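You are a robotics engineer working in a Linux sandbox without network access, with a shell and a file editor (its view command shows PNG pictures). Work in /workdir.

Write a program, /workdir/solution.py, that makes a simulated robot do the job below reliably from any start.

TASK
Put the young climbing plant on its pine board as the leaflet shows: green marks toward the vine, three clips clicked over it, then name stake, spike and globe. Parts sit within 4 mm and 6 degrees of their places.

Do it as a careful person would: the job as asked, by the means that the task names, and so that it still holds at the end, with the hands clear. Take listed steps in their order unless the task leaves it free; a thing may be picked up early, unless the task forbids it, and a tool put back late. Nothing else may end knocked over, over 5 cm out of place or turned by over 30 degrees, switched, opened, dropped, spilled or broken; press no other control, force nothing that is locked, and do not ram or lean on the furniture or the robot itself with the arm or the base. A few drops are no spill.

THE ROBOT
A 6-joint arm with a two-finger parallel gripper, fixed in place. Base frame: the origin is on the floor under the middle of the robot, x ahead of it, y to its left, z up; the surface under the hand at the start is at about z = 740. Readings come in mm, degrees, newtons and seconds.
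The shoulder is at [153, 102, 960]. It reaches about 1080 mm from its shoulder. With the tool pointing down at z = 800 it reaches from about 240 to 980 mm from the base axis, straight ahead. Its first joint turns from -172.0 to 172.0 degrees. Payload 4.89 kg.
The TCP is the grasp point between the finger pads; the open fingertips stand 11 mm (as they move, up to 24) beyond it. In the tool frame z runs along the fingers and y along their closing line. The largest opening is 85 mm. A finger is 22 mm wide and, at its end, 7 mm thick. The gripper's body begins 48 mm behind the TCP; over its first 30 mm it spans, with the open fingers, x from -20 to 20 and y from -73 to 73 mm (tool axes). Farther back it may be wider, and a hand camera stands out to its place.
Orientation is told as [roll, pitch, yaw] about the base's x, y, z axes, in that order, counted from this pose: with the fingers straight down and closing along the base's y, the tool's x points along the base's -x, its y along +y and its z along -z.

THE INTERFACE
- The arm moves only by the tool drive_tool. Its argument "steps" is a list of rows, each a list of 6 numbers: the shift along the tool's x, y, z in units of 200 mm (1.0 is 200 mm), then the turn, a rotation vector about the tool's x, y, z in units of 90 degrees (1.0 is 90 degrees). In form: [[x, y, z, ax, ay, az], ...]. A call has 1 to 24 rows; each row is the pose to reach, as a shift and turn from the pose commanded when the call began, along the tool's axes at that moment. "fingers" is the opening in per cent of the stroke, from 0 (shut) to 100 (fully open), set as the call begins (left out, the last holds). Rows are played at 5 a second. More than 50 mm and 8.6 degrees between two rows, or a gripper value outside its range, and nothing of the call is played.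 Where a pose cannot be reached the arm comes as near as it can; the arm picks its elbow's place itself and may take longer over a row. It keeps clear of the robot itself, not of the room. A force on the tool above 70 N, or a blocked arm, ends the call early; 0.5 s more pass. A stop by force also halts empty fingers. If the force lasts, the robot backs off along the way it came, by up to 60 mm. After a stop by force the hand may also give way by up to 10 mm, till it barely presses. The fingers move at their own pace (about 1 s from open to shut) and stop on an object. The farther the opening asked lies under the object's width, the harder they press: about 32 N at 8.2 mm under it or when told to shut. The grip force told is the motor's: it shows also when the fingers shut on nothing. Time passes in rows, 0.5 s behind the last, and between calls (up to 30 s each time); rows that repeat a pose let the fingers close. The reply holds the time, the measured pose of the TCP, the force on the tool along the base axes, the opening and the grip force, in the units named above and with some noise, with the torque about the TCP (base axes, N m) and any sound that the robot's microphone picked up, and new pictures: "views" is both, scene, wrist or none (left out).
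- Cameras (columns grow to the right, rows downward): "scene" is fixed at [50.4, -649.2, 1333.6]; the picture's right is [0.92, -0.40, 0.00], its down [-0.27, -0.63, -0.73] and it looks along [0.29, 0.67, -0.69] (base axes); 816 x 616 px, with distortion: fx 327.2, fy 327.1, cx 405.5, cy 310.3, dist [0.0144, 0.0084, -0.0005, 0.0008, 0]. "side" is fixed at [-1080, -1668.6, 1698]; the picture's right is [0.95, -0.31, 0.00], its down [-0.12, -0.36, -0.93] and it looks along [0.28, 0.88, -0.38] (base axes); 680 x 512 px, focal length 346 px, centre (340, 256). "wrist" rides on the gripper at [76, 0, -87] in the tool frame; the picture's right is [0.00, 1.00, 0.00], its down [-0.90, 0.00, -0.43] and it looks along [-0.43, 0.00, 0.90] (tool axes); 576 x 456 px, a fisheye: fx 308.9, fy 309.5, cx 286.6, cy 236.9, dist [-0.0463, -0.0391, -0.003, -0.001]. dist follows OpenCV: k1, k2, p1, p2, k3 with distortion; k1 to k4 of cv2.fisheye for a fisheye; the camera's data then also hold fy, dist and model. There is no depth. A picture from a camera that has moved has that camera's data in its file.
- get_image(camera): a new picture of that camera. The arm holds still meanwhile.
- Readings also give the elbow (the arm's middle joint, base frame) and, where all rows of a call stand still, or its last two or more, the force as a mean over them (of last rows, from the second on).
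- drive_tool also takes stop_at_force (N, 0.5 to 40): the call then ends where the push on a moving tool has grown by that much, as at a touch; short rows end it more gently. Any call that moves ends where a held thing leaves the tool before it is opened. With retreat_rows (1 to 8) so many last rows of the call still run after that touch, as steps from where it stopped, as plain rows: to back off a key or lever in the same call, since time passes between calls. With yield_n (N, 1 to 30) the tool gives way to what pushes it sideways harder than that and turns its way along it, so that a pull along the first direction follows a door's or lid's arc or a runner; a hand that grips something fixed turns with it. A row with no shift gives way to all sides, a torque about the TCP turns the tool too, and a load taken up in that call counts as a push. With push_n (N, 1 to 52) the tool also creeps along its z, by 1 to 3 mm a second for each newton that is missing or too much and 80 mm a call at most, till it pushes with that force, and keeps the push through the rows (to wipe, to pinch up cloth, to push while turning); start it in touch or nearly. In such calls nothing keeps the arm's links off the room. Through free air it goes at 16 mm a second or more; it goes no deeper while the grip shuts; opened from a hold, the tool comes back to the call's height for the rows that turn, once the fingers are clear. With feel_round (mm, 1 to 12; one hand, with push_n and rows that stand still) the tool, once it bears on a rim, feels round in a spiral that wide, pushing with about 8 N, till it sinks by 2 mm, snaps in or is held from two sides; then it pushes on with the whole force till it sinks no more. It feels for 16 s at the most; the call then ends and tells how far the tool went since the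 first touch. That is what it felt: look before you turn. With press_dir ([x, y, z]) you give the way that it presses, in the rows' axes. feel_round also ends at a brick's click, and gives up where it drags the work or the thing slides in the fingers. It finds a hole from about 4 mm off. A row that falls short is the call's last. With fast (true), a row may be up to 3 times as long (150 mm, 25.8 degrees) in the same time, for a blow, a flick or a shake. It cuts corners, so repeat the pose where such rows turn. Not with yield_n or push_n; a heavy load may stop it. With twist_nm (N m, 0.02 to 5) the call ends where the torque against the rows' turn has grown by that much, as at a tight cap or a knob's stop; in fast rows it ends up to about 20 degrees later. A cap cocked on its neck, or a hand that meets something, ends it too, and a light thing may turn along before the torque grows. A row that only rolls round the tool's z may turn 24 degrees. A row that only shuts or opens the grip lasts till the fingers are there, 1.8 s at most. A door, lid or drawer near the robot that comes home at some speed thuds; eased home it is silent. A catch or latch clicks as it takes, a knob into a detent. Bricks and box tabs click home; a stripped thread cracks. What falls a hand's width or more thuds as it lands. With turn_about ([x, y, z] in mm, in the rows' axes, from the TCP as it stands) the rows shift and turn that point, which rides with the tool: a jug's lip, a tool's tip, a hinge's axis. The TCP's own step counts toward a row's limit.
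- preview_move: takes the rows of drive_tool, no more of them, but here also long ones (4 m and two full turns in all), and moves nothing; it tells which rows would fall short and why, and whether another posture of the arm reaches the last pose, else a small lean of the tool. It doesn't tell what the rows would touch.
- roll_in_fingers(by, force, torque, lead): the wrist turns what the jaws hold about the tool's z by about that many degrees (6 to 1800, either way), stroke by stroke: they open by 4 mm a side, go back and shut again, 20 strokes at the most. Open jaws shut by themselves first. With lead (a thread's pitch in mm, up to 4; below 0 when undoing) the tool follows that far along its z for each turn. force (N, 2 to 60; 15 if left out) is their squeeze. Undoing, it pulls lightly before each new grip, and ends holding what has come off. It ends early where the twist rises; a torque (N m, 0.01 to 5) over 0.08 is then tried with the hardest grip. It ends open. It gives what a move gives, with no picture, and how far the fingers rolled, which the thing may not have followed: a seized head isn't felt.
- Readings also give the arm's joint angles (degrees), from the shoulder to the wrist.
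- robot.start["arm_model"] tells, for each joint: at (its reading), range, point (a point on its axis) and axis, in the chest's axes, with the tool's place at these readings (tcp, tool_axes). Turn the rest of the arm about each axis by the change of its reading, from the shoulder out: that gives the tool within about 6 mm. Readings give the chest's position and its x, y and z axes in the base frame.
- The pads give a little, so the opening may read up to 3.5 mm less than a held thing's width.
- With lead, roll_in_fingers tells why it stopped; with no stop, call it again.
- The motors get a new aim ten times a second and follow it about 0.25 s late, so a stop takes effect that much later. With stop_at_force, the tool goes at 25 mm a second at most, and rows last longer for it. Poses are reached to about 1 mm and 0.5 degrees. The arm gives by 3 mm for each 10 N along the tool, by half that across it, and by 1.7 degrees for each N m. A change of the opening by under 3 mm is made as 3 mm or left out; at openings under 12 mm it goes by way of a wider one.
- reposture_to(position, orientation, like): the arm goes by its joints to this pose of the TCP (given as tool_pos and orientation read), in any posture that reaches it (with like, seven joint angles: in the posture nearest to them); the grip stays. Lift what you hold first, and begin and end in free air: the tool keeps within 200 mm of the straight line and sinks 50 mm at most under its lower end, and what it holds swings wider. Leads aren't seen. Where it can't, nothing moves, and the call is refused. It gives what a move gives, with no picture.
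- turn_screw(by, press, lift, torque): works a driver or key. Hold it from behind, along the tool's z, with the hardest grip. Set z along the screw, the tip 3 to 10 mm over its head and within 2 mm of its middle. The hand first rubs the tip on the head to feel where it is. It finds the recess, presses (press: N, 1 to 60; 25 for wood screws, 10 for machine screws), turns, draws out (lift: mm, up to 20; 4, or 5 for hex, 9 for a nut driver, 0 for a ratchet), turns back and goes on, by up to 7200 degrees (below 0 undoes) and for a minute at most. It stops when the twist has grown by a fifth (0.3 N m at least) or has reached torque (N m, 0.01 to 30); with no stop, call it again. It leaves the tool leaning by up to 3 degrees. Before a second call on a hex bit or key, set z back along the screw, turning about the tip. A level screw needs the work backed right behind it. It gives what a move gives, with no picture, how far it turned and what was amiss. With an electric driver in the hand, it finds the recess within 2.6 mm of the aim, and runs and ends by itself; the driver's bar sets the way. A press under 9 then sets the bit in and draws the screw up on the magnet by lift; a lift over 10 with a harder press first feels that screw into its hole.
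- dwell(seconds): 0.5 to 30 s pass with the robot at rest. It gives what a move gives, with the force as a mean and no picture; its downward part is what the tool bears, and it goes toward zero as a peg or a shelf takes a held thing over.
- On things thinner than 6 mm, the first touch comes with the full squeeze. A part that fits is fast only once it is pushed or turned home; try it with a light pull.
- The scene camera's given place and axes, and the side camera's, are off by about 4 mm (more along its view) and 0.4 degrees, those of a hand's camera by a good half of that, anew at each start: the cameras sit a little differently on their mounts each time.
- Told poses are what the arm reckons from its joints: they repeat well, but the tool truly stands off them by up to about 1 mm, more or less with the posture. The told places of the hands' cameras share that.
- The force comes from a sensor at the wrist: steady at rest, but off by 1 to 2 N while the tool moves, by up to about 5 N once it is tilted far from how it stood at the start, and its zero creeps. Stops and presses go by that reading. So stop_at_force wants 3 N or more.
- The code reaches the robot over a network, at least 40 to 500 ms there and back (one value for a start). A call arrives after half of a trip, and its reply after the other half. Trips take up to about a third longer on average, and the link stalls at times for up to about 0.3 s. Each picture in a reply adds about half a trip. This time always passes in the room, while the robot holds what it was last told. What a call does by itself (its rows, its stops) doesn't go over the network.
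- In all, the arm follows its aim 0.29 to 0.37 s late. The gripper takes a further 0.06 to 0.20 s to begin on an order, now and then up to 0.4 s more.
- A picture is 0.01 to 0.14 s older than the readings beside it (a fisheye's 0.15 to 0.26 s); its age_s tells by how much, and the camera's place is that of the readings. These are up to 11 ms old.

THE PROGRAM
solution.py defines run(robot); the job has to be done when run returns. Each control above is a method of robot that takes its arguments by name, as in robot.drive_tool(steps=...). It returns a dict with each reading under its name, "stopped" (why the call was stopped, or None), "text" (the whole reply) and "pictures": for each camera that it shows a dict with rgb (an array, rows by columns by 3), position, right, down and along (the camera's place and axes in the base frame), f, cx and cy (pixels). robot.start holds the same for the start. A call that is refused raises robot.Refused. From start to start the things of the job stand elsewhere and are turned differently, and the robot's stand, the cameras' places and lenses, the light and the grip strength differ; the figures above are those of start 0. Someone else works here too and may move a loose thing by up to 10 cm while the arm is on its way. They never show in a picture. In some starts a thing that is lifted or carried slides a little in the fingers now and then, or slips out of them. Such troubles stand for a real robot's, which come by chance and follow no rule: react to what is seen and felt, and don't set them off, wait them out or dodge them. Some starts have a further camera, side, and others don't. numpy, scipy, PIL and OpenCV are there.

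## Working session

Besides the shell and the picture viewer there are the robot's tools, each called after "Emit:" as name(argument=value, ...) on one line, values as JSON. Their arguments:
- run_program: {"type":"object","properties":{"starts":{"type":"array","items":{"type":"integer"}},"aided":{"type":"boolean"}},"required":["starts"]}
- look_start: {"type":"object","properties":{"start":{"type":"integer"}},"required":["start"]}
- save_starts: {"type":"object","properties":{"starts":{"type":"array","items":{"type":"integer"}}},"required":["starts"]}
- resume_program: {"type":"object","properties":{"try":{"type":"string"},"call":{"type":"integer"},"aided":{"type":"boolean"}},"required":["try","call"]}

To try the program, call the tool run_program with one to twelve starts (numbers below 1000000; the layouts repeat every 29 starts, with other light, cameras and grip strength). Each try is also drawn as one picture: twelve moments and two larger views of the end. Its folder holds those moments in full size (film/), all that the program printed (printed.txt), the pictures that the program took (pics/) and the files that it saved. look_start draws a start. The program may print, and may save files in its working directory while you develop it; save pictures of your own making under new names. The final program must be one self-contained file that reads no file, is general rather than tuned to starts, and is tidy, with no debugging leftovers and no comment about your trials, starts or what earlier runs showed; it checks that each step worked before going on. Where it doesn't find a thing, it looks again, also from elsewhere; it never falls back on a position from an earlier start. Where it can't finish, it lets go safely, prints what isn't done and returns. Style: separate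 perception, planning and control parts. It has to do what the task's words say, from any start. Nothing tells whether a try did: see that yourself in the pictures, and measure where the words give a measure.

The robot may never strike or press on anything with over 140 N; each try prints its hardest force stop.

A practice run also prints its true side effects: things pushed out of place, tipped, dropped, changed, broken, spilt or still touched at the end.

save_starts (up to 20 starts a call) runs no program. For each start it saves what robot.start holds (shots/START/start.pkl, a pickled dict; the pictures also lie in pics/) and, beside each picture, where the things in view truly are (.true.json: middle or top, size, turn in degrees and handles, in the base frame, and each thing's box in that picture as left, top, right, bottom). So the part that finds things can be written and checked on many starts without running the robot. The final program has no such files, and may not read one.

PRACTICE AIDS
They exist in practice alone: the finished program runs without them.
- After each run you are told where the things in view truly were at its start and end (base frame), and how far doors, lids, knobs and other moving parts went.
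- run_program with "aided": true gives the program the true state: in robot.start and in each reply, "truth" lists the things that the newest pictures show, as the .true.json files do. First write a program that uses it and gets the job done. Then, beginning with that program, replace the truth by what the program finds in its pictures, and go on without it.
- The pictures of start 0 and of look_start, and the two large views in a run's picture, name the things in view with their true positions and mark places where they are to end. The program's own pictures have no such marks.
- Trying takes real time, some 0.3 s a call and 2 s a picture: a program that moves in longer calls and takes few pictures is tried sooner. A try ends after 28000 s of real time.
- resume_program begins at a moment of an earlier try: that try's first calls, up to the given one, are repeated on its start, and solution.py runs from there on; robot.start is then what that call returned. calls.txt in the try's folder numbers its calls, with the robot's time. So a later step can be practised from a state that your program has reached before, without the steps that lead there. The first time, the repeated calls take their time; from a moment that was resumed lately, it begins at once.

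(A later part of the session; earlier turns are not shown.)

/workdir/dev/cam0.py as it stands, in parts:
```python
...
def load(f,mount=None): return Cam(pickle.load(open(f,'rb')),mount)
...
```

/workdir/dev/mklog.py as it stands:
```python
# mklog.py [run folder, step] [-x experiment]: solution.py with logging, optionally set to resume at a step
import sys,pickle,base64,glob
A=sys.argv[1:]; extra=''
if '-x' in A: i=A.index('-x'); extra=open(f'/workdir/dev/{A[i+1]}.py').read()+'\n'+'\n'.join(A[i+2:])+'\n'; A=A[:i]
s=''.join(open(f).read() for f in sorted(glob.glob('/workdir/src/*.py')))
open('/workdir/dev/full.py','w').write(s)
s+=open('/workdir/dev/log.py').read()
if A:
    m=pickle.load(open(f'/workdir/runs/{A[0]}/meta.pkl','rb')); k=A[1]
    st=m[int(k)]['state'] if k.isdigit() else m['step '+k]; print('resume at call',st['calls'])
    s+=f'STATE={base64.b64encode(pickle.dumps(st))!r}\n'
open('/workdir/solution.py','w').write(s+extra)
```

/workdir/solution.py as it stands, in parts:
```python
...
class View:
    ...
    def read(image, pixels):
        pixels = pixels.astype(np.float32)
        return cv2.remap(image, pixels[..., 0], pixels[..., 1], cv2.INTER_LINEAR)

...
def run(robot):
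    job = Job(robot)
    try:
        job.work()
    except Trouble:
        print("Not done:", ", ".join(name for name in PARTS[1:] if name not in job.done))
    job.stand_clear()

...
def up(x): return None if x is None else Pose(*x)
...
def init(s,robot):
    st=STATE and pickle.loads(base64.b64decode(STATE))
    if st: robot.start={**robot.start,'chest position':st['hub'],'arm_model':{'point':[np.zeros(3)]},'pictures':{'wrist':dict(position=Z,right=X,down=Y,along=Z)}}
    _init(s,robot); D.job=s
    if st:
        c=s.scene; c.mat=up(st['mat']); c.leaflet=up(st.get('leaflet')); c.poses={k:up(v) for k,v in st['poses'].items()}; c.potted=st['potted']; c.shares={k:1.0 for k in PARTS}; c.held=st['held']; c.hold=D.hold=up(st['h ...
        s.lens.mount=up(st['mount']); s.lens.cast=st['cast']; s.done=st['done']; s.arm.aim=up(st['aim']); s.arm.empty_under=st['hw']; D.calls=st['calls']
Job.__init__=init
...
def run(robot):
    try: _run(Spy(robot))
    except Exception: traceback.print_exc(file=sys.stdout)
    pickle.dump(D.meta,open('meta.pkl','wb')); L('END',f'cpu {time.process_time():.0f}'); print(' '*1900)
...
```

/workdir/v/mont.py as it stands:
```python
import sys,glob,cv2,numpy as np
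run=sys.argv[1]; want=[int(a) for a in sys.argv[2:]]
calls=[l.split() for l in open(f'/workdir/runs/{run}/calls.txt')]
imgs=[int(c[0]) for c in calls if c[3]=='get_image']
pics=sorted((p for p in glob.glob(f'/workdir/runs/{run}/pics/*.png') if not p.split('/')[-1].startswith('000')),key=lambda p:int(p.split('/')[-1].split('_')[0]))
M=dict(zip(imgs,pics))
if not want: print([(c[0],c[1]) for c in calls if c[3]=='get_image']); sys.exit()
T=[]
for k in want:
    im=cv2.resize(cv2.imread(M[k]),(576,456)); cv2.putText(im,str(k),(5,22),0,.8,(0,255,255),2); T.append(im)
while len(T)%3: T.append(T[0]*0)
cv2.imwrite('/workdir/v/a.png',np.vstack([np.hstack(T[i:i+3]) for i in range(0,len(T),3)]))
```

```bash
cd /workdir && cat src/90_job.py src/70_handling.py
```

```text
# ======================================================================================
# The job
# ======================================================================================

class Job(Handler):
    """The steps of the leaflet, each checked before the next."""

    def __init__(self, robot):
        super().__init__(robot)
        self.done, self.trouble = [], None

    def find_bench(self):
        """Rises above everything and finds the mat and the parts."""
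        arm, scene, views = self.arm, self.scene, []
        arm.line(Pose((*arm.aim.p[:2], max(1200, arm.aim.p[2])), arm.aim.R), 30, fingers=100)
        first = float(np.clip(bearing(arm.aim.p), -35, 55))
        for yaw in [first] + sorted((-40, 10, 60), key=lambda yaw: abs(yaw - first))[1:]:
            if self.travel(Pose(500 * heading(yaw) + 1260 * Z, tool_axes(yaw))):
                views.append(self.look())
                mat, score = find_mat(views)
                if score > 0.7:
                    break
        if not views or score < 0.35:
            raise Trouble("could not find the mat")
        self.lens.cast = colour_cast(views, mat)
        scene.mat = mat
        views = self.survey()
        self.lens.centre_on_pads(views)
        scene.fit_mat(views, 12.0)
        self.lens.cast = colour_cast(views, scene.mat)
        scene.leaflet = find_leaflet(views, scene.mat)
        missing = [name for name in PARTS if not scene.find(name, views)]
        for name in sorted(missing, key=lambda name: name not in UNSEEN_FLOORS):
            if name in UNSEEN_FLOORS:
                self.search(name)
            else:
                self.follow_up(name, views)
        self.locate("pot")

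    def turn_pot(self):
        """Turns the pot by its rim till the arm can reach every step of the job."""
        arm, scene = self.arm, self.scene
        for leeway in (8, 4, 4, 3, 2, 1, 0):
            pot = scene.poses["pot"]
            goal = best_pot_pose(self.world, pot, scene.potted)
            shift, turn = pot.gap_to(goal)
            if shift < 8 and turn < 1.5 or stays_in_reach(self.world, pot, leeway):
                return
            stroke = rim_stroke(self.world, pot, goal, scene.potted)
            if stroke is None or not self.travel(stroke[0].backed(55), RIM_SPREAD):
                raise Trouble("found no way to turn the pot")
            if scene.track("pot", [self.look("pot")]) and pot.gap_to(scene.poses["pot"])[0] < 4:
                arm.line(stroke[0], 6, stop_at_force=5)
                if 2 < arm.grip(0) < 9:
                    held = arm.pose.inverse() @ pot
                    arm.play(stroke[1:] + stroke[-1:])
                    scene.place("pot", arm.pose @ held)
                arm.grip(RIM_SPREAD)
                arm.line(arm.aim.backed(55), 15)
            self.locate("pot")
        raise Trouble("the pot would not turn")

    def clear_round_pot(self):
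        """Moves those parts into the open that would be hard to take once board and plant stand in the pot."""
        poses = self.scene.poses
        for name in CLIPS + ROUND:
            for _ in range(5):
                if name not in poses or flat(poses[name].p - poses["pot"].p) > 260:
                    break
                later = once_planted(self.world, poses["pot"])
                room = best_room(pick_options(later, name, poses[name], GRASPS[kind_of(name)]))
                if room >= ROOMY or not self.make_room(name, room):
                    break

    def sight_seat(self, name, view):
        """The seat of a part, from a fresh fit of what it goes into; the pot can only be fitted from above its soil."""
        scene, parent = self.scene, parent_of(name)
        seen = not overlooks(view.tool, scene.poses["pot"]) or scene.track("pot", [view], 3.0)
        if parent != "pot":
            seen = scene.track(parent, [view], 4.0)
        if not seen:
            raise Moved(f"the {parent} is not where it was")
        return seat_of(name, scene.poses)

    def seat(self, name):
        """Takes a part, puts it in its place and looks whether it sits there.

        A crooked one is set a second time; one that won't go in is put down, to be taken afresh.
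        """
        scene, entry = self.scene, ENTRIES[name]
        for again in (False, True):
            if name in scene.potted and self.sits(name):
                return
            if scene.held != name:
                self.take(name)
            if not overlooks(self.tool_for(seat_of(name, scene.poses) @ entry.outside[0]), scene.poses["pot"]):
                self.locate("pot")
            if not self.travel(self.tool_for(seat_of(name, scene.poses) @ entry.outside[0])):
                raise Trouble(f"found no way to bring the {name} to the pot")
            if not self.insert(entry, functools.partial(self.sight_seat, name)):
                self.back_out()
                self.set_aside()
                raise Trouble(f"the {name} does not go in")
        if not self.sits(name):
            print(f"The {name} may sit crooked.")

    def sits(self, name):
        """Whether a part that has been let go in the pot is within its tolerance, by one view or, in doubt, by more."""
        scene, views = self.scene, []
        for wish in [None] + SIDE_VIEWS:
            if wish is None:
                view = self.look(name)
            else:
                distance, yaw, lean = wish
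                view = self.look_at(scene.landmark(name), distance, scene.poses["pot"].yaw + yaw, lean, name)
            if view is None:
                continue
            scene.track("pot", [view], 3.0)
            if parent_of(name) != "pot":
                scene.track(parent_of(name), [view], 4.0)
            if scene.track(name, views + [view]):
                views.append(view)
                shift, turn = misfit(name, scene.poses)
                if name in CLIPS + ROUND or shift < 3.8 and turn < (3.5 if len(views) == 1 else 5.0):
                    return True
        if not views:
            self.last_known[name] = scene.landmark(name)
            scene.forget(name)
            raise Trouble(f"the {name} is not in its place")
        return False

    def easiest_clip(self, name):
        """Gives the name of the next clip to the loose one that is easiest to take."""
        def ease(other):
            to_take, to_shift = (max((room for *_, room in self.options(other, grasps)), default=0)
                                 for grasps in (GRASPS["clip"], SHIFTING_GRASPS["clip"][:6]))
            return 2 * min(to_take, 10) + min(to_shift, 10)

        loose = [other for other in CLIPS if other in self.scene.poses and other not in self.scene.potted]
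        if name in loose:
            self.scene.swap(name, max(loose, key=ease))

    def click(self, name):
        """Squeezes a seated clip and the board together till the clip snaps home."""
        scene, pinch = self.scene, PINCHES[name]
        for checked in (False, True, True):
            if not any(self.travel(standoff, pinch.spread) for standoff in pinch_standoffs(self.world, name, scene.poses)):
                raise Trouble(f"found no way to squeeze {name}")
            view = self.look()
            self.sight_seat(name, view)
            if (scene.track(name, [view], 3.0) or checked) and self.squeeze(pinch_pose(name, scene.poses), pinch):
                return scene.place(name, seat_of(name, scene.poses))
            self.sits(name)
        raise Trouble(f"{name} did not click")

    def squeeze(self, tool, pinch):
        """Goes in from the standoff, squeezes harder step by step and comes out again. Whether a snap was heard."""
        arm = self.arm
        standoff, heard = arm.aim, len(arm.sounds)
        arm.settle(tool.backed(30))
        arm.line(tool, 5, stop_at_force=5)
        for depth in (3.5, 7, 10.5, 14) if arm.pose.gap_to(tool)[0] < 3 else ():
            if not arm.has_heard("snap", heard):
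                arm.grip(pinch.width - depth)
        arm.grip(pinch.spread)
        arm.line(standoff, 12)
        return arm.has_heard("snap", heard)

    def fit_clip(self, name):
        if name not in self.scene.potted:
            if self.scene.held != name:
                self.easiest_clip(name)
            self.seat(name)
        self.click(name)

    def attempt(self, label, step, *names):
        """Runs a step; after trouble, gets clear and runs it again."""
        for _ in range(5):
            try:
                self.recover()
                step(*names)
                self.done.append(label)
                return
            except Trouble as trouble:
                print(f"{label}: {trouble}")
                self.trouble = trouble
        raise self.trouble

    def recover(self):
        """Gets clear after trouble, if there was any, and brings the scene up to date."""
        scene, trouble, self.trouble = self.scene, self.trouble, None
        if trouble is None:
            return
        if isinstance(trouble, Dropped):
            return self.get_clear_of_dropped()
        self.back_out()
        if "pot" in scene.poses and (isinstance(trouble, Moved) or not scene.held):
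            self.locate("pot")
            to_do = [name for name in PARTS[1:] if name not in self.done]
            if "pot" in self.done and assembly_room(self.known_world, scene.poses["pot"], to_do) < 0:
                if scene.held:
                    self.set_aside()
                self.turn_pot()

    def get_clear_of_dropped(self):
        """Draws the hand away from a part that has left the fingers, and notes where to look for that."""
        arm, scene, name = self.arm, self.scene, self.scene.held
        last = arm.pose @ scene.hold
        seat = seat_of(name, scene.poses) if parent_of(name) in scene.poses else None
        seated = seat is not None and flat(last.p - seat.p) < 6
        scene.released(seat if seated else None, seated)
        middle = last(SHAPES[kind_of(name)].centre)
        over_pot = flat(middle - scene.poses["pot"].p) < POT_RADIUS
        self.last_known[name] = np.append(middle[:2], MAT_TOP + 30 + SOIL * over_pot)
        if name in ("board", "plant") and not seated:
            self.withdraw()
            if name == "plant":
                self.shed_plant()
        else:
            arm.grip(GRASPS[kind_of(name)][0].width + ENTRIES[name].slack)
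            self.back_out()

    def work(self):
        self.attempt("look", self.find_bench)
        self.attempt("pot", self.turn_pot)
        self.attempt("clearing", self.clear_round_pot)
        for name in PARTS[1:]:
            self.attempt(name, self.fit_clip if name in CLIPS else self.seat, name)

    def let_go(self):
        """Lowers the held part where it is till it bears, and opens the fingers."""
        arm = self.arm
        arm.line(Pose((*arm.aim.p[:2], MAT_TOP), arm.aim.R), 5, stop_at_force=4)
        arm.release(arm.opening + 14)
        self.scene.released(arm.pose @ self.scene.hold)
        self.back_out()

    def stand_clear(self):
        """Puts down whatever is still held, and takes the hand up and away."""
        first = self.get_clear_of_dropped if isinstance(self.trouble, Dropped) else self.back_out
        self.trouble = None
        for step, holding in ((first, False), (self.set_aside, True), (self.let_go, True), (self.rise, False)):
            try:
                if self.scene.held or not holding:
                    step()
            except Dropped:
                self.scene.released(None)
            except Trouble as trouble:
                print(f"Standing clear: {trouble}")


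def run(robot):
    job = Job(robot)
    try:
        job.work()
    except Trouble:
        print("Not done:", ", ".join(name for name in PARTS[1:] if name not in job.done))
    job.stand_clear()


# ======================================================================================
# Control: looking, picking and placing
# ======================================================================================

# Views for a close look: distance, heading and lean. The heading counts from a part's own where it has a front.
CLOSE_VIEWS = {"pot": [(220, 30, 0), (200, -50, 20)], "board": [(260, 0, 0)], "plant": [(250, 35, 25)],
               "clip": [(190, 0, -10)], "stake": [(190, -40, 20), (190, 40, 20)],
               "spike": [(210, 40, 10)], "globe": [(220, 40, 10)]}
# Views for a second look at a part in the pot; the heading counts from the pot's.
SIDE_VIEWS = [(215, 45, 35), (215, -45, 35)]
# Headings, from its bearing, and leans of the views round a spot where a part may lie in any way.
ROUND_VIEWS = [(65, 20), (0, -15), (-65, 20)]
SOIL_VIEWS = [(50, 35), (0, 20), (-50, 35)]


class Handler:
    """Moves the hand about, keeps the scene up to date from its camera, and picks and places parts."""

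    def __init__(self, robot):
        self.arm = Arm(robot)
        self.planner = Planner(Kinematics(robot.start))
        self.scene = Scene()
        self.origin, self.last_known, self.tried = None, {}, []
        self.lens = Lens(self.arm.pose.inverse() @ camera_pose(robot.start["pictures"]["wrist"]))

    @property
    def world(self):
        """The planner, up to date with the scene."""
        self.planner.learn(self.scene)
        return self.planner

    @property
    def known_world(self):
        """A planner that takes no heed of parts that are unaccounted for."""
        world = self.world.supposing(self.world.load)
        world.floor = MAT_TOP
        return world

    def travel(self, goal, opening=None):
        """Goes to a pose round the obstacles. False where there is no way."""
        narrowing = opening is not None and opening < self.arm.opening - 1
        if narrowing:
            self.arm.grip(opening)
        if self.world.floor > max(MAT_TOP, self.arm.aim.p[2] - 30):
            self.rise()
        rows = self.world.path(self.arm.aim, goal, max(self.arm.opening, opening or 0))
        if rows is None:
            return False
        options = {} if opening is None or narrowing else {"fingers": opening / 0.85}
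        if not self.arm.play(rows + [goal], **options):
            raise Trouble("the arm was held up")
        return True

    def rise(self):
        """Takes the hand up above everything, as straight as the known obstacles allow."""
        world, aim = self.known_world, self.arm.aim
        for reach, swing in ((np.clip(flat(aim.p), 400, 620), 0), (480, 0), (480, -25), (480, 25)):
            yaw = bearing(aim.p) + swing
            goal = Pose(reach * heading(yaw) + 1260 * Z, tool_axes(yaw))
            rows = world.room(goal, self.arm.opening) > 20 and world.path(aim, goal, self.arm.opening)
            if rows and self.arm.play(rows + [goal]):
                return
        raise Trouble("found no way up")

    def back_out(self):
        """Goes back the way it came till the hand has room."""
        world = self.known_world
        self.arm.retrace(lambda pose: world.room(pose, self.arm.opening, plenty=13) > 12)

    def withdraw(self):
        """Draws the hand slowly out from under whatever may lean on it."""
        goal = withdrawal(self.known_world, self.arm.aim, self.arm.opening)
        if goal is None:
            self.back_out()
        else:
            self.arm.line(goal, 12, stop_at_force=7)

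    def shed_plant(self):
        """Rises over an open part of the mat, and lays the plant down there for as long as it comes up on the hand."""
        arm, world = self.arm, self.known_world
        for high, low, aside in shedding_ways(world):
            up = arm.aim.shifted(170 * Z)
            if world.room_along([arm.aim, up, up], arm.opening) > 0:
                arm.line(up, 12)
            arm.play(world.path(arm.aim, high, arm.opening) or [], 15)
            first = arm.picture("scene"), arm.pose.p
            arm.line(arm.aim.shifted(120 * Z), 15)
            if not leaves_move_along(first, (arm.picture("scene"), arm.pose.p)):
                return
            arm.line(low, 12, stop_at_force=7)
            arm.line(Pose((*aside.p[:2], arm.aim.p[2]), aside.R), 12, stop_at_force=7, fingers=100 * (arm.opening < 40))

    def look(self, target=None):
        """A picture from here, in which the held part is refitted and the other parts are checked."""
        view = View(self.arm.picture(), self.lens, self.arm.pose, self.arm.opening)
        if self.scene.held:
            self.scene.weigh(view)
        if self.scene.mat is not None:
            self.scene.follow(view, target)
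        return view

    def look_at(self, point, distance, yaw, lean, target=None):
        """A picture of a point from the best free viewpoint near the wished one; None where there is none."""
        opening = None if self.scene.held else 85
        poses = viewpoints(self.world, point, distance, yaw, lean, opening or self.arm.opening)
        poses = (pose for pose in poses if target in (None, "pot") or self.scene.in_sight(target, pose(CAMERA_PLACE), point))
        for pose in itertools.islice(poses, 4):
            if self.travel(pose, opening):
                return self.look(target)
        return None

    def survey(self, swing=0.0):
        """Pictures of the whole mat from above."""
        mat = self.scene.mat
        sides = sorted((-300, -100, 100, 300), reverse=bool(mat.local(self.arm.aim.p)[1] > 0))
        views = [self.look_at(mat((130, side, 0)), 530, mat.yaw + swing, 0) for side in sides]
        return [view for view in views if view]

    def look_round(self, name, point):
        """Pictures of a point from three sides, past what may hide it."""
        distance, pot = 190 + 0.8 * SHAPES[kind_of(name)].reach, self.scene.poses.get("pot")
        on_pot = name != "pot" and pot is not None and flat(point - pot.p) < POT_RADIUS and point[2] > pot.p[2] + SOIL - 20
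        front, angles = (pot.yaw, SOIL_VIEWS) if on_pot else (bearing(point), ROUND_VIEWS)
        wishes = [(distance, front + yaw, lean) for yaw, lean in angles]
        views = [self.look_at(point, *wish, name) or self.look_at(point, *wish) for wish in wishes]
        return [view for view in views if view]

    def search(self, name):
        """Finds a part anywhere on the bench, first where it was lost, and from other directions while it stays hidden."""
        lost = self.last_known.pop(name, None)
        for swing in (0, -40, 40):
            views = self.survey(swing)
            if lost is not None and not swing:
                views += self.look_round(name, lost)
            places = [None] if lost is None else [lost, None]
            if views and (self.scene.refind(name, views, places) or self.follow_up(name, views)):
                return
        raise Trouble(f"could not find the {name}")

    def follow_up(self, name, views):
        """Looks closely where far views show a faint trace of a part. Whether it is there."""
        trace = self.scene.trace_of(name, views)
        close = [] if trace is None else self.look_round(name, trace)
        return bool(close) and self.scene.refind(name, close, [trace])

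    def look_closely(self, name):
        """The usual close pictures of a part, and whether they all show it at its believed pose."""
        scene, views = self.scene, []
        in_pot = name in scene.potted or name == "pot" and scene.potted
        for distance, yaw, lean in SIDE_VIEWS if in_pot else CLOSE_VIEWS[kind_of(name)]:
            pose, point = scene.poses["pot" if in_pot else name], scene.landmark(name)
            front = pose.yaw if in_pot or name in ("plant", "stake") and pose.tilt < 30 else bearing(point)
            view = self.look_at(point, distance, front + yaw, lean, name)
            if view is not None:
                views.append(view)
                if not scene.track(name, views):
                    return [view], False
        return views, bool(views)

    def locate(self, name, thorough=False):
        """Close pictures that agree on where a part is; follows it where it has been moved or has fallen."""
        scene = self.scene
        for _ in range(5):
            if name not in scene.poses:
                self.search(name)
            point = scene.landmark(name)
            views, seen = self.look_closely(name)
            if seen and scene.is_plain(name) and not thorough:
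                return views
            if name in scene.potted:
                scene.potted.remove(name)
            if not seen and views and scene.find(name, views, point) and flat(scene.landmark(name) - point) > 12:
                continue
            views += self.look_round(name, point)
            share = scene.shares[name] if views and scene.track(name, views) else 0.0
            if not (views and scene.refind(name, views, [point], share)):
                self.search(name)
            elif flat(scene.landmark(name) - point) < 50:
                return views
        raise Trouble(f"could not get a clear look at the {name}")

    def options(self, name, grasps):
        """Ways to take a part; one in the pot only as it was put in."""
        part = self.scene.poses[name]
        if name not in self.scene.potted:
            return pick_options(self.world, name, part, grasps)
        front = seat_of(name, self.scene.poses).R[:, 0]
        options = pick_options(self.world, name, part, grasps, PARTS)
        return [option for option in options if (part @ option[0]).R[:, 0] @ front > 0.97]

    def pick(self, name, views, options):
        """Grasps and lifts a part. False, with the hand clear and empty, where it wasn't there as expected.

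        A part that is hidden during the approach is taken by feel, once it has been located a second time.
        """
        scene, arm = self.scene, self.arm
        for stance, grasp, _ in sorted(options, key=lambda option: self.tried.count(option[1]) // 2)[:4]:
            planned = scene.poses[name]
            self.tried.append(grasp)
            if self.travel(planned @ stance @ grasp.standoff, grasp.spread):
                break
        else:
            raise Trouble(f"found no way to the {name}")
        view = self.look(name)
        by_feel = self.tried.count(grasp) > 1 and not scene.in_sight(name, view.pose.p, scene.centre(name))
        if not (scene.track(name, views + [view], 3.0) or by_feel) or planned.gap_to(scene.poses[name])[0] > 6:
            return False
        part, standoff = scene.poses[name] @ stance, arm.aim
        tool = part @ grasp.pose
        if self.world.supposing(**{name: None}).room(tool, grasp.spread, ["floor", *scene.potted, "pot"]) < 0:
            return False
        arm.settle(tool.toward(part @ grasp.standoff, 0.35))
        arm.line(tool.backed(-grasp.dip), 5, stop_at_force=5)
        if arm.pose.gap_to(tool)[0] > 3 or not -grasp.give < arm.grip(grasp.shut) - grasp.width < 2.5:
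            arm.grip(grasp.spread)
            arm.line(standoff, 12)
            return False
        self.tried.clear()
        arm.watch_grip(grasp.shut, grasp.width - grasp.give)
        scene.lifted(name, grasp.pose.inverse(), grasp in GRASPS["clip"])
        self.origin = part
        if not arm.line(lift_of(self.world, arm.aim, upward_of(name, part), arm.opening), 10):
            raise Trouble(f"the {name} did not come up")
        self.look()
        return True

    def take(self, name):
        """Picks a part up in a grasp that can seat it, first shifting it or its neighbour where need be."""
        misses = 0
        for wanted in 4 * [ROOMY] + 4 * [0.0]:
            views = self.locate(name, thorough=misses > 1)
            seat = seat_of(name, self.scene.poses)
            grasps = [grasp for grasp in GRASPS[kind_of(name)] if entry_room(self.world, name, seat, grasp) > 0]
            options = self.options(name, grasps)
            if best_room(options) < wanted and self.make_room(name, best_room(options), views):
                continue
            if not options:
                raise Trouble(f"the {name} cannot be grasped where it is")
            if self.pick(name, views, options):
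                return
            misses += 1
        raise Trouble(f"could not pick up the {name}")

    def make_room(self, name, room, views=None):
        """Tries to move a hemmed-in or fallen part, or its neighbour, to a better place. False if that would not help."""
        scene = self.scene
        other = name not in scene.potted and part_to_shift(self.world, name, scene.loose, room)
        if other:
            views = views if views and other == name else self.locate(other)
            options = shifting_options(self.world, other, scene.poses[other])
            stowed = is_stowed(self.world, other, scene.poses[other])
            if options and self.pick(other, views, options):
                self.set_aside(stow=not stowed)
        return bool(other)

    def set_aside(self, stow=True):
        """Stands the held part in its holder, or lays it on a free spot, or else puts it back where it was."""
        scene, name = self.scene, self.scene.held
        seats = (seat for ready in ((True, False) if name == "plant" else (True,)) if stow
                 for seat in itertools.islice(standing_seats(self.world, name, scene.hold, self.arm.opening, ready), 6))
        seat = next((seat for seat in seats if self.travel(self.tool_for(seat @ STOWING.outside[0]))), None)
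        if seat and self.insert(STOWING, functools.partial(self.sight_stand, scene.mat.inverse() @ seat), potted=False):
            return
        spots = ()
        if name in SMALL:
            spots = free_spots(self.world, scene.poses["pot"], name, scene.hold, self.arm.opening)
        elif name == "board":
            spots = board_spots(self.world, scene.hold, self.arm.opening, self.origin)
        if not any(self.put_down(spot) for spot in itertools.chain(itertools.islice(spots, 6), [self.origin])):
            raise Trouble(f"found no place to put down the {name}")

    def sight_stand(self, stand, view):
        """A seat in a holder on the mat, from a fresh fit of that holder."""
        self.scene.fit_holders(view, self.scene.mat(stand.p))
        return self.scene.mat @ stand

    def put_down(self, spot):
        """Lowers the held part till it bears, and lets go. False where the way isn't free."""
        scene, arm = self.scene, self.arm
        upward = upward_of(scene.held, spot)
        if not self.travel(self.tool_for(spot.shifted(50 * upward))):
            return False
        self.look()
        if self.world.supposing().room(self.tool_for(spot), arm.opening + 14, ["floor"]) < 1:
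            return False
        arm.settle(self.tool_for(spot.shifted(35 * upward)))
        arm.line(self.tool_for(spot), 5, stop_at_force=4)
        arm.release(arm.opening + 14)
        scene.released(arm.pose @ scene.hold)
        arm.line(arm.aim.backed(55), 12)
        return True

    def tool_for(self, part):
        """The tool pose that brings the held part to a pose."""
        return part @ self.scene.hold.inverse()

    def insert(self, entry, sight, potted=True):
        """From the first pose of an entry, leads the held part to the seat that `sight` gives, and lets go of it there.

        False where it does not go in.
        """
        scene, arm = self.scene, self.arm
        seat = sight(self.look())
        if not self.can_lead(seat, entry):
            return False
        for pose in entry.outside[1:]:
            arm.settle(self.tool_for(seat @ pose))
        for nudge in entry.nudges:
            seat = sight(self.look())
            if not self.can_lead(seat, entry):
                return False
            passed = [self.tool_for(seat @ entry.outside[-1].shifted(nudge))]
            arm.settle(passed[0])
            for pose in entry.inside:
                if not arm.line(self.tool_for(seat @ pose.shifted(nudge)), 4, stop_at_force=4.5):
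                    break
                passed.append(arm.aim)
            if self.is_home(seat, entry, sight):
                part = arm.pose @ scene.hold
                arm.release(arm.opening + entry.slack)
                scene.released(part, potted)
                arm.line(entry.way_out(arm.aim, seat), 12)
                return True
            for pose in passed[::-1]:
                arm.line(pose, 6)
        return False

    def can_lead(self, seat, entry):
        """Whether the part still sits in the fingers so that it can be led to a seat, with the arm's links free."""
        if self.scene.sagging:
            return False
        world = self.world.supposing()
        tools = [self.tool_for(seat @ pose) for pose in (entry.outside[-1], entry.inside[-1])]
        postures = [world.kin.joints(tool, 4) for tool in tools]
        return all(q is not None and world.room(tool, self.arm.opening, list(world.things), q, 1) > 0
                   for tool, q in zip(tools, postures))

    def is_home(self, seat, entry, sight):
        """Whether the held part has gone deep enough; a clip is looked at for that."""
        if self.scene.held not in CLIPS:
            return entry.home[0] < seat.local((self.arm.pose @ self.scene.hold).p)[2] < entry.home[1]
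        x, y, z = sight(self.look()).local((self.arm.pose @ self.scene.hold).p)
        return x > -6 and abs(y) < 2 and abs(z) < 3
```

```bash
cd /workdir && cat > /tmp/mkres2.py <<'E'
import pickle,base64,subprocess,sys,numpy as np
subprocess.run(['python3','dev/mklog.py'])
m=pickle.load(open('/workdir/runs/111_start1037/meta.pkl','rb'))
def Rz(a): c,s=np.cos(np.radians(a)),np.sin(np.radians(a)); return np.array([[c,-s,0],[s,c,0],[0,0,1]])
st=m[64]['state']; st['calls']=int(sys.argv[1]); st['done']=['look','pot','clearing']
st['poses'].pop('board'); st['held']=None; st['hold']=None; st['hw']=None
print(st['poses']['clip 1'])
st['poses']['clip 2']=(np.array([469.,-149,756]),Rz(42+90))
s=open('solution.py').read()+f'STATE={base64.b64encode(pickle.dumps(st))!r}\n'
s=s.replace("s.arm.aim=up(st['aim']); ","")
open('solution.py','w').write(s)
E
python3 /tmp/mkres2.py 84; python3 -c "import solution"; grep -n "board_spots" -A32 src/50_plans.py | head -80; grep -n "SHIFTING_GRASPS" -B1 -A8 src/50_plans.py | head -90
```

```text
(array([ 472.47446518, -269.24210021,  756.01473477]), array([[ 0.99996848, -0.00787089, -0.00104597],
       [ 0.00786181,  0.99993369, -0.00841476],
       [ 0.00111213,  0.00840628,  0.99996405]]))
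459:def board_spots(planner, hold, opening, origin):
460-    """Poses in which the held board can be laid on its blocks, the least turned from where it lay first."""
461-    spots = [planner.mat @ Pose.upright(*BOARD_BLOCKS, turn) @ RESTS["board"][0][0] @ Pose(R=rot_z(face))
462-             for turn in (90, -90) for face in (0, 180)]
463-    return [spot for spot in sorted(spots, key=lambda spot: spot.gap_to(origin)[1])
464-            if planner.room((spot @ hold.inverse()).shifted(20 * Z), opening + 14, plenty=6) > 5]
465-
466-
467-def standing_seats(planner, name, hold, opening, ready=True):
468-    """Poses in which a held part can be stood in its holder; if `ready`, so that it can be taken properly from there."""
469-    if name not in STANDS:
470-        return
471-    empty, place = planner.supposing(**{name: None}), planner.mat(STANDS[name])
472-    others = [thing for other, thing in empty.things.items() if other in PARTS or flat(thing.centre - place) > 10]
473-    for turn in sorted(range(-170, 181, 10), key=abs):
474-        seat = Pose.upright(*place, bearing(place) + turn)
475-        tools = [seat @ pose @ hold.inverse() for pose in STOWING.outside + [Pose()]]
476-        way = tools + [tools[-1].backed(62)]
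477-        if (all(empty.room(tool, opening + STOWING.slack, plenty=3) > 2 for tool in way)
478-                and (not ready or pick_room(empty, name, seat, GRASPS[name][0]) > 4)
479-                and min(BLOBS[name].placed(seat).least(thing.distance, 10) for thing in others) > 8
480-                and empty.room_along(way, opening + STOWING.slack, enough=2) > 2):
481-            yield seat
482-
483-
484-def withdrawal(planner, tool, opening):
485-    """The end of a move that swings the fingers down and back, out from under whatever may lean on the hand."""
486-    along, wrist = tool.R[:, 2], tool.backed(200).p
487-    axes = rot_vec(Pose(R=tool.R @ TOOL_DOWN).tilt * heading(bearing(along) + 90)) @ tool.R
488-    hanging = Pose((*wrist[:2], max(wrist[2] - 200, MAT_TOP + 50)), axes)
489-    start = min(planner.room(tool, opening) - 2, 6)
490-    for back, swing in itertools.product((140, 100, 60, 20), (0, 30, -30, 60, -60)):
491-        goal = hanging.shifted(-back * heading(bearing(along) + swing))
92-# Grasps that only serve to move a part to a place where it can be taken properly, the surest first.
93:SHIFTING_GRASPS = {
94-    "board": [Grasp((0, 0, level), over, tool_axes(side, 90, roll), 29.9, 44, dip=dip) for over, dip in ((4, 0), (-3.2, 2.2))
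95-              for level in (195, 165, 235) for side in (0, 180) for roll in ROLLS],
96-    "plant": list(fallen_plant_grasps()),
97-    "clip": ([span_grasp((5, -16.6), (5, 16.6), lean, roll) for lean in CLIP_LEANS for roll in ROLLS]
98-             + [tab_grasp(lean, roll) for lean in (0, 20, -20, 35, 50) for roll in ROLLS]
99-             + [span_grasp(*ends, lean, roll) for lean in CLIP_LEANS for ends in CLIP_DIAGONALS for roll in ROLLS]
100-             + [span_grasp(*ends, lean, roll, 5.5) for lean in (52, -52) for ends in CLIP_DIAGONALS[2:] for roll in ROLLS]),
101-    "stake": ([flat_stake_grasp(level, lean, roll) for level, lean in STAKE_HOLDS for roll in ROLLS]
--
372-    def options(ready):
373:        return pick_options(planner, name, part, SHIFTING_GRASPS.get(kind_of(name), []), usable=lambda grasp: (
374-            name != "plant" or any(standing_seats(planner, name, grasp.pose.inverse(), grasp.width, ready))))
375-
376-    usual = options(True) or (options(False) if name == "plant" and part.tilt > 30 else [])
377-    if usual or not desperate:
378-        return usual
379-    brushing = planner.supposing(**{other: thing.shrunk(5) for other, thing in planner.things.items()
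380-                                    if other in ("pot", "plant")})
381-    grasps = last_resort_grasps(kind_of(name))
382-    return (pick_options(planner, name, part, grasps, least=1.0)
383:            or pick_options(brushing, name, part, SHIFTING_GRASPS[kind_of(name)] + grasps if grasps else [], least=1.0))
384-
385-
386-def is_stowed(planner, name, part):
387-    """Whether a small part stands in its holder."""
388-    return part.tilt < 30 and (name == "stake" or name in ROUND and flat(part.p - planner.mat(STANDS[name])) < 8)
389-
390-
391-def part_to_shift(planner, name, loose, room):
--
446-    proper = GRASPS[kind][-1 if kind == "stake" else 0]
447:    for grasp, wanted in ((proper, 14), (proper, 8), (SHIFTING_GRASPS[kind][0], 8)):
448-        for index in order[clear[order] > needed]:
449-            for turn in (0, 30, -30, 60, -60, 90, -90, 135, -135, 180):
450-                spot = Pose.upright(*spots[index], bearing(spots[index]) + turn)
451-                tool = spot @ laid @ hold.inverse()
452-                way = (tool, tool.shifted(50 * Z), tool.backed(55))
453-                if (all(now.room(pose, max(opening + 14, 56), ["floor"], plenty=wanted) >= wanted for pose in way)
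454-                        and pick_room(later, name, spot @ RESTS[kind][-1][0], grasp) > wanted):
455-                    yield spot @ laid
```

```bash
cd /workdir && sed -i 's/Rz(42+90)/Rz(42)/' /tmp/mkres2.py && python3 /tmp/mkres2.py 84 >/dev/null; python3 -c "import solution"
```

```text
(no output)
```

Emit:
resume_program(try="110_start1037", call=84, aided=true)

```text
start 1037: the program ran to its end; ended at 840 s after 354 calls; force stops 0; side effects: none; picture: runs/112_start1037/film.png
truly, at the start (base frame, mm): filled nursery pot middle [600.0, -107.0, 811.0], turned 32.0 degrees; notched pine board middle [420.0, 141.0, 767.0], turned 1.0 degrees; young climbing plant middle [568.0, 184.0, 918.0], turned -89.0 degrees; white name stake middle [448.0, -418.0, 797.0], turned -89.0 degrees; clay watering spike middle [562.0, -284.0, 788.0], turned -175.0 degrees; blue watering globe middle [605.0, -418.0, 797.0], turned -125.0 degrees; green vine clip middle [666.0, -308.0, 756.0], turned -126.0 degrees; green vine clip middle [414.0, -162.0, 756.0], turned 98.0 degrees; green vine clip middle [478.0, -378.0, 756.0], turned -64.0 degrees; staking kit board middle [534.0, -67.0, 761.0], turned -89.0 degrees
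truly, at the end (base frame, mm): filled nursery pot middle [633.0, -109.0, 811.0], turned -11.0 degrees; notched pine board middle [639.0, -80.0, 979.0], turned -11.0 degrees; young climbing plant middle [632.0, -117.0, 980.0], turned -11.0 degrees; white name stake middle [580.0, -131.0, 868.0], turned -12.0 degrees; clay watering spike middle [673.0, -145.0, 843.0], turned -50.0 degrees; blue watering globe middle [674.0, -145.0, 892.0], turned -22.0 degrees; green vine clip middle [636.0, -92.0, 924.0], turned -11.0 degrees; green vine clip middle [636.0, -92.0, 994.0], turned -11.0 degrees; green vine clip middle [636.0, -92.0, 1064.0], turned -11.0 degrees
line<insert<seat F [1.  3.5 0.4] w 47.5 g 16.5 p [666.6, -156.3, 944.9] 
[434 832s]  move line<insert<seat F [1.  3.8 2.4] w 47.5 g 16.3 p [666.5, -155.4, 920.5] stopped in row 9: the force on the tool changed by as much as was aske
[435 833s]  move grip<release<insert F [1.2 3.6 1.7] w 56.3 g 0.1 p [666.5, -155.4, 920.5] 
[437 835s] track pot ok 0.96/60 e[-0.   1.3 -0.5] y0.6 t0/0 sits<seat
[437 835s] track spike ok 0.95/43 e[ 0.3  0.2 -2.2] y0.0 t1/0 sits<seat
[437 835s] track globe ok 0.85/118 e[ 0.4  2.3 -1.9] y0.0 t3/0 sits<seat
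[437 835s] SITS globe True [0.5 2.6]
[438 840s] END cpu 77
```

```bash
cd /workdir && grep -v "^ *$" runs/112_start1037/printed.txt | cut -c1-170 | head -70
```

```text
[84 0s] ===== board cpu 3
[92 181s] find board ok 0.96/181 e[-1.8 -3.   2.9] y-0.3 t-1/0 refind<search
[94 188s] track board ok 0.97/243 e[-1.2 -0.8 -1.6] y-0.2 t-0/0 look_closely<locate
[100 199s] track board ok 0.9/252 e[-1.1 -0.9 -1.6] y-0.2 t0/0 locate<take
[100 199s] find board NO 0.9/252  refind<locate
[100 199s] FALLEN board NO 0.91/203  refind<locate
[100 199s] PICK board s20 tilt 0 room 60
[101 214s]  move grip<travel<pick F [-0.2 -1.1 -0.5] w 44.4 g 0.0 p [287.2, 252.8, 938.4] 
[103 220s] track board ok 0.95/208 e[-0.8 -0.8 -2. ] y-0.3 t-0/0 pick<pick
[107 227s]  move line<pick<pick F [-1.2  0.5  2.4] w 44.4 g 0.0 p [348.3, 154.5, 772.5] stopped in row 6: the force on the tool changed by as much as was aske
[108 229s]  move grip<pick<pick F [1.8 0.7 8.1] w 0.0 g 25.1 p [349.6, 154.2, 775.0] 
[109 232s]  move grip<pick<pick F [-0.1  0.4 -0.1] w 44.0 g 0.1 p [349.3, 154.2, 774.7] 
[110 234s] PICK FAILED
[112 237s] track board ok 0.97/251 e[-1.2 -0.7 -1.8] y0.5 t-0/0 look_closely<locate
[118 247s] track board ok 0.93/252 e[-1.3 -0.9 -1.5] y0.5 t-0/0 locate<take
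[118 247s] find board NO 0.93/252  refind<locate
[118 247s] FALLEN board NO 0.93/252  refind<locate
[118 247s] PICK board s12 tilt 0 room 45
[119 264s]  move grip<travel<pick F [-0.4 -0.7 -0.3] w 44.4 g 0.1 p [286.4, 255.5, 934.2] 
[122 270s] track board ok 0.94/210 e[-1.  -0.7 -1.7] y0.4 t-0/0 pick<pick
[126 277s]  move line<pick<pick F [0.2 0.3 0.7] w 44.4 g 0.1 p [339.0, 114.5, 768.1] 
[127 279s]  move grip<pick<pick F [0.3 0.4 0. ] w 30.4 g 33.9 p [339.1, 114.4, 768.2] 
[129 281s] weigh board 0.91/115 e[-0.4  0.1 -1.3] y0.3 t0/0 d [-0.4 -0.4  0.6 -0.1 -0.6 -1. ] pick<pick
[131 283s] weigh board 0.98/119 e[-1.4 -0.4 -2.3] y0.3 t-0/4 d [-0.4 -0.4  0.6 -0.1 -0.6 -1. ] put_down<set_aside
[135 288s]  move line<put_down<set_aside F [-0.3  0.1 -0.4] w 30.4 g 33.5 p [417.7, 133.2, 791.2] 
[136 290s]  move grip<release<put_down F [-0.1  0.3  0.2] w 44.0 g 0.1 p [417.7, 133.2, 791.3] 
[139 295s] track board ok 0.97/237 e[-1.8 -0.8 -1.9] y0.3 t-0/0 look_closely<locate
[139 295s] PICK board 0 tilt 0 room 29
[140 298s]  move grip<travel<pick F [0.3 0.5 0.1] w 50.4 g 0.0 p [383.0, 127.1, 915.1] 
[142 302s] track board ok 0.92/169 e[-1.7 -1.7 -1.4] y0.3 t-0/0 pick<pick
[146 308s]  move line<pick<pick F [-0.8 -1.3 -0.7] w 50.4 g 0.2 p [419.2, 117.5, 775.3] 
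[147 310s]  move grip<pick<pick F [-0.9 -1.4  0.4] w 30.8 g 33.0 p [418.9, 117.4, 775.5] 
[149 312s] weigh board 0.93/126 e[-1.1 -1.2 -1.9] y0.3 t-0/0 d [ 0.7  0.4 -0.3  0.  -0.1 -1.3] pick<pick
[150 319s]  move travel<seat F [0.7 3.6 0.3] w 30.8 g 34.2 p [636.3, -91.8, 1084.5] 
[151 319s] weigh board 0.87/122 e[ 0.1  1.3 -1.7] y3.3 t90/90 d [ 0.7  0.4 -0.3  0.  -0.1 -1.3] insert<seat
[151 319s] track pot ok 0.99/108 e[-0.   0.7  0.2] y-0.2 t0/0 sight_seat<insert
[155 323s] weigh board 0.89/122 e[-0.2  0.9 -1.2] y3.9 t90/90 d [ 0.7  0.4 -0.3  0.  -0.1 -1.3] insert<seat
[155 323s] track pot ok 0.99/140 e[0.2 0.8 0.2] y-0.1 t0/0 sight_seat<insert
[159 329s]  move line<insert<seat F [1.1 3.4 0. ] w 30.8 g 34.1 p [637.6, -90.5, 1028.8] 
[160 333s]  move line<insert<seat F [0.9 3.1 1.2] w 30.4 g 33.9 p [637.0, -90.5, 957.5] stopped in row 20: the force on the tool changed by as much as was ask
[161 335s]  move grip<release<insert F [1.1 3.1 1. ] w 50.4 g 0.1 p [637.0, -90.5, 957.5] 
[163 338s] track pot ok 0.91/262 e[ 0.   1.3 -0.3] y0.1 t0/0 sits<seat
[163 338s] track board ok 0.89/121 e[-1.1  1.  -1.6] y1.9 t90/90 sits<seat
[163 338s] SITS board True [1.1 0.2]
[163 338s] ===== plant cpu 40
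[165 342s] track plant ok 0.81/126 e[-1.8 -0.8 -0.3] y0.2 t0/0 look_closely<locate
[165 342s] PICK plant 0 tilt 0 room 34
[166 345s]  move grip<travel<pick F [ 0.4  0.7 -0.2] w 24.4 g 0.1 p [501.1, 131.2, 931.8] 
[168 348s] track plant ok 0.86/102 e[-1.4 -0.6 -1. ] y0.1 t0/0 pick<pick
[170 352s]  move line<pick<pick F [-0.9  0.7  0.6] w 24.4 g 0.1 p [567.5, 183.6, 828.2] 
[171 354s]  move grip<pick<pick F [-0.2  0.5  0.6] w 5.9 g 32.6 p [567.5, 183.6, 828.2] 
[173 356s] weigh plant 0.76/136 e[-1.1  0.8 -1.4] y-0.2 t0/0 d [ 1.  -0.4 -0.4 -0.4 -0.3 -0.5] pick<pick
[176 368s] weigh plant 0.72/148 e[-0.9 -0.8 -0.3] y-0.6 t2/3 d [-2.3 -1.1 -2.6 -1.2  1.7 -1.3] insert<seat
[176 368s] track pot ok 0.95/116 e[ 0.3  1.3 -0.3] y0.2 t0/0 sight_seat<insert
[180 372s] weigh plant 0.68/141 e[-0.6 -1.3 -0.8] y0.0 t0/1 d [-2.3 -1.1 -2.6 -1.2  1.7 -1.3] insert<seat
[180 372s] track pot ok 0.97/193 e[ 0.2  1.4 -0.2] y0.2 t0/0 sight_seat<insert
[184 379s]  move line<insert<seat F [ 1.1  3.3 -0.2] w 5.9 g 32.9 p [631.0, -118.3, 907.9] 
[185 381s]  move line<insert<seat F [1.8 3.3 1.9] w 5.9 g 32.8 p [631.7, -116.7, 893.4] stopped in row 6: the force on the tool changed by as much as was aske
[186 383s]  move grip<release<insert F [1.2 3.  0.8] w 20.0 g 0.0 p [631.6, -116.7, 893.4] 
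[188 385s] track pot ok 0.9/195 e[ 0.1  1.3 -0.1] y0.2 t0/0 sits<seat
[188 385s] track plant ok 0.66/161 e[ 0.7  2.2 -1. ] y0.1 t1/0 sits<seat
[188 385s] SITS plant True [0.3 0.6]
[188 385s] ===== clip 1 cpu 46
[190 392s] track clip 1 ok 0.95/144 e[-1.5  1.5 -0.2] y-0.1 t90/90 look_closely<locate
[190 392s] PICK clip 1 0 tilt 0 room 20
[191 394s]  move grip<travel<pick F [-0.2  1.3 -0.5] w 25.5 g 0.1 p [480.6, -273.8, 840.4] 
[193 398s] track clip 1 ok 0.96/149 e[-1.3  1.1 -1.3] y0.2 t90/90 pick<pick
[197 404s]  move line<pick<pick F [-0.3  1.   0.7] w 25.5 g 0.0 p [442.8, -271.4, 774.3] 
[198 406s]  move grip<pick<pick F [-0.8  0.7  0.6] w 12.1 g 34.0 p [442.8, -271.5, 774.2] 
[200 408s] weigh clip 1 0/0 e[-1.4  0.3 -1.3] y0.3 t90/90 d [-0.   0.   0.1  0.   0.   0. ] pick<pick
```

View /workdir/runs/112_start1037/film.png

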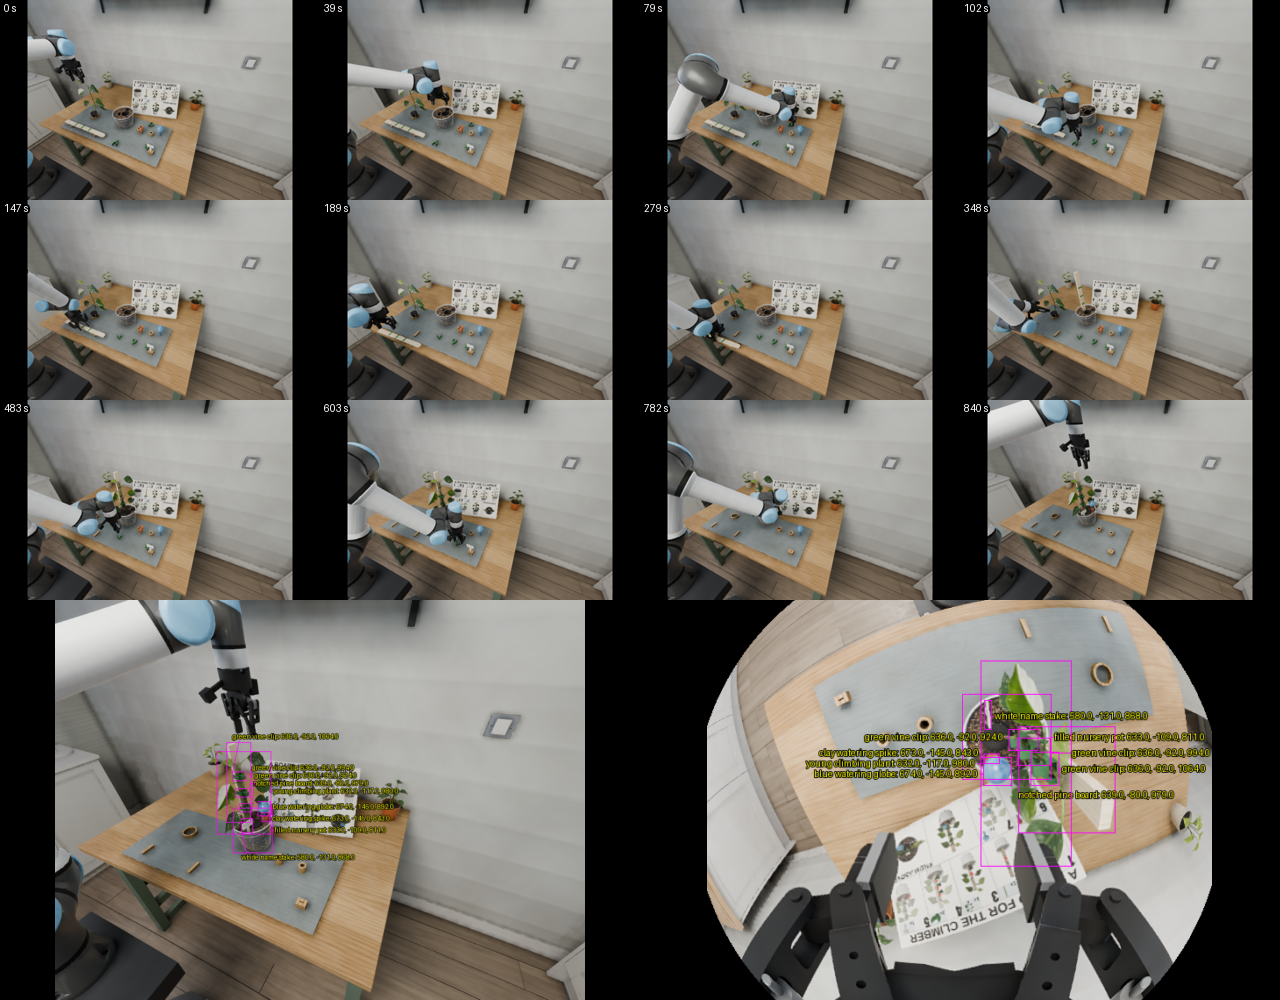

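```bash
cd /workdir && python3 - <<'E'
import pickle,numpy as np
m=pickle.load(open('runs/112_start1037/meta.pkl','rb'))
for k in (103,122):
    print(k,m[k]['tool_pos'],m[k]['orientation'],[(t['name'],t['centre'],t['yaw'],t['tilt']) for t in m[k]['truth'] if 'board' in t['name']], m[k]['state']['poses']['board'][0].round(1), m[k]['state']['mat'][0].round(1))
E
python3 v/mont.py 112_start1037 103 112 122 2>&1 | tail -3; grep -n "MAT_TOP =\|BENCH" src/*.py | head -20
```

```text
103 [349.0, 153.1, 833.2] [1.4, 0.2, 92.9] [('notched pine board', [348.0, 121.0, 746.0], 3.0, 0), ('staking kit board', [534.0, -67.0, 761.0], -89.0, 0)] [356.7 -79.6 744.2] [531.3 -69.1 749. ]
122 [339.5, 113.9, 833.2] [1.8, 0.0, 93.8] [('notched pine board', [338.0, 120.0, 746.0], 3.0, 0), ('staking kit board', [534.0, -67.0, 761.0], -89.0, 0)] [348.9 -80.5 744.6] [531.3 -69.1 749. ]
```

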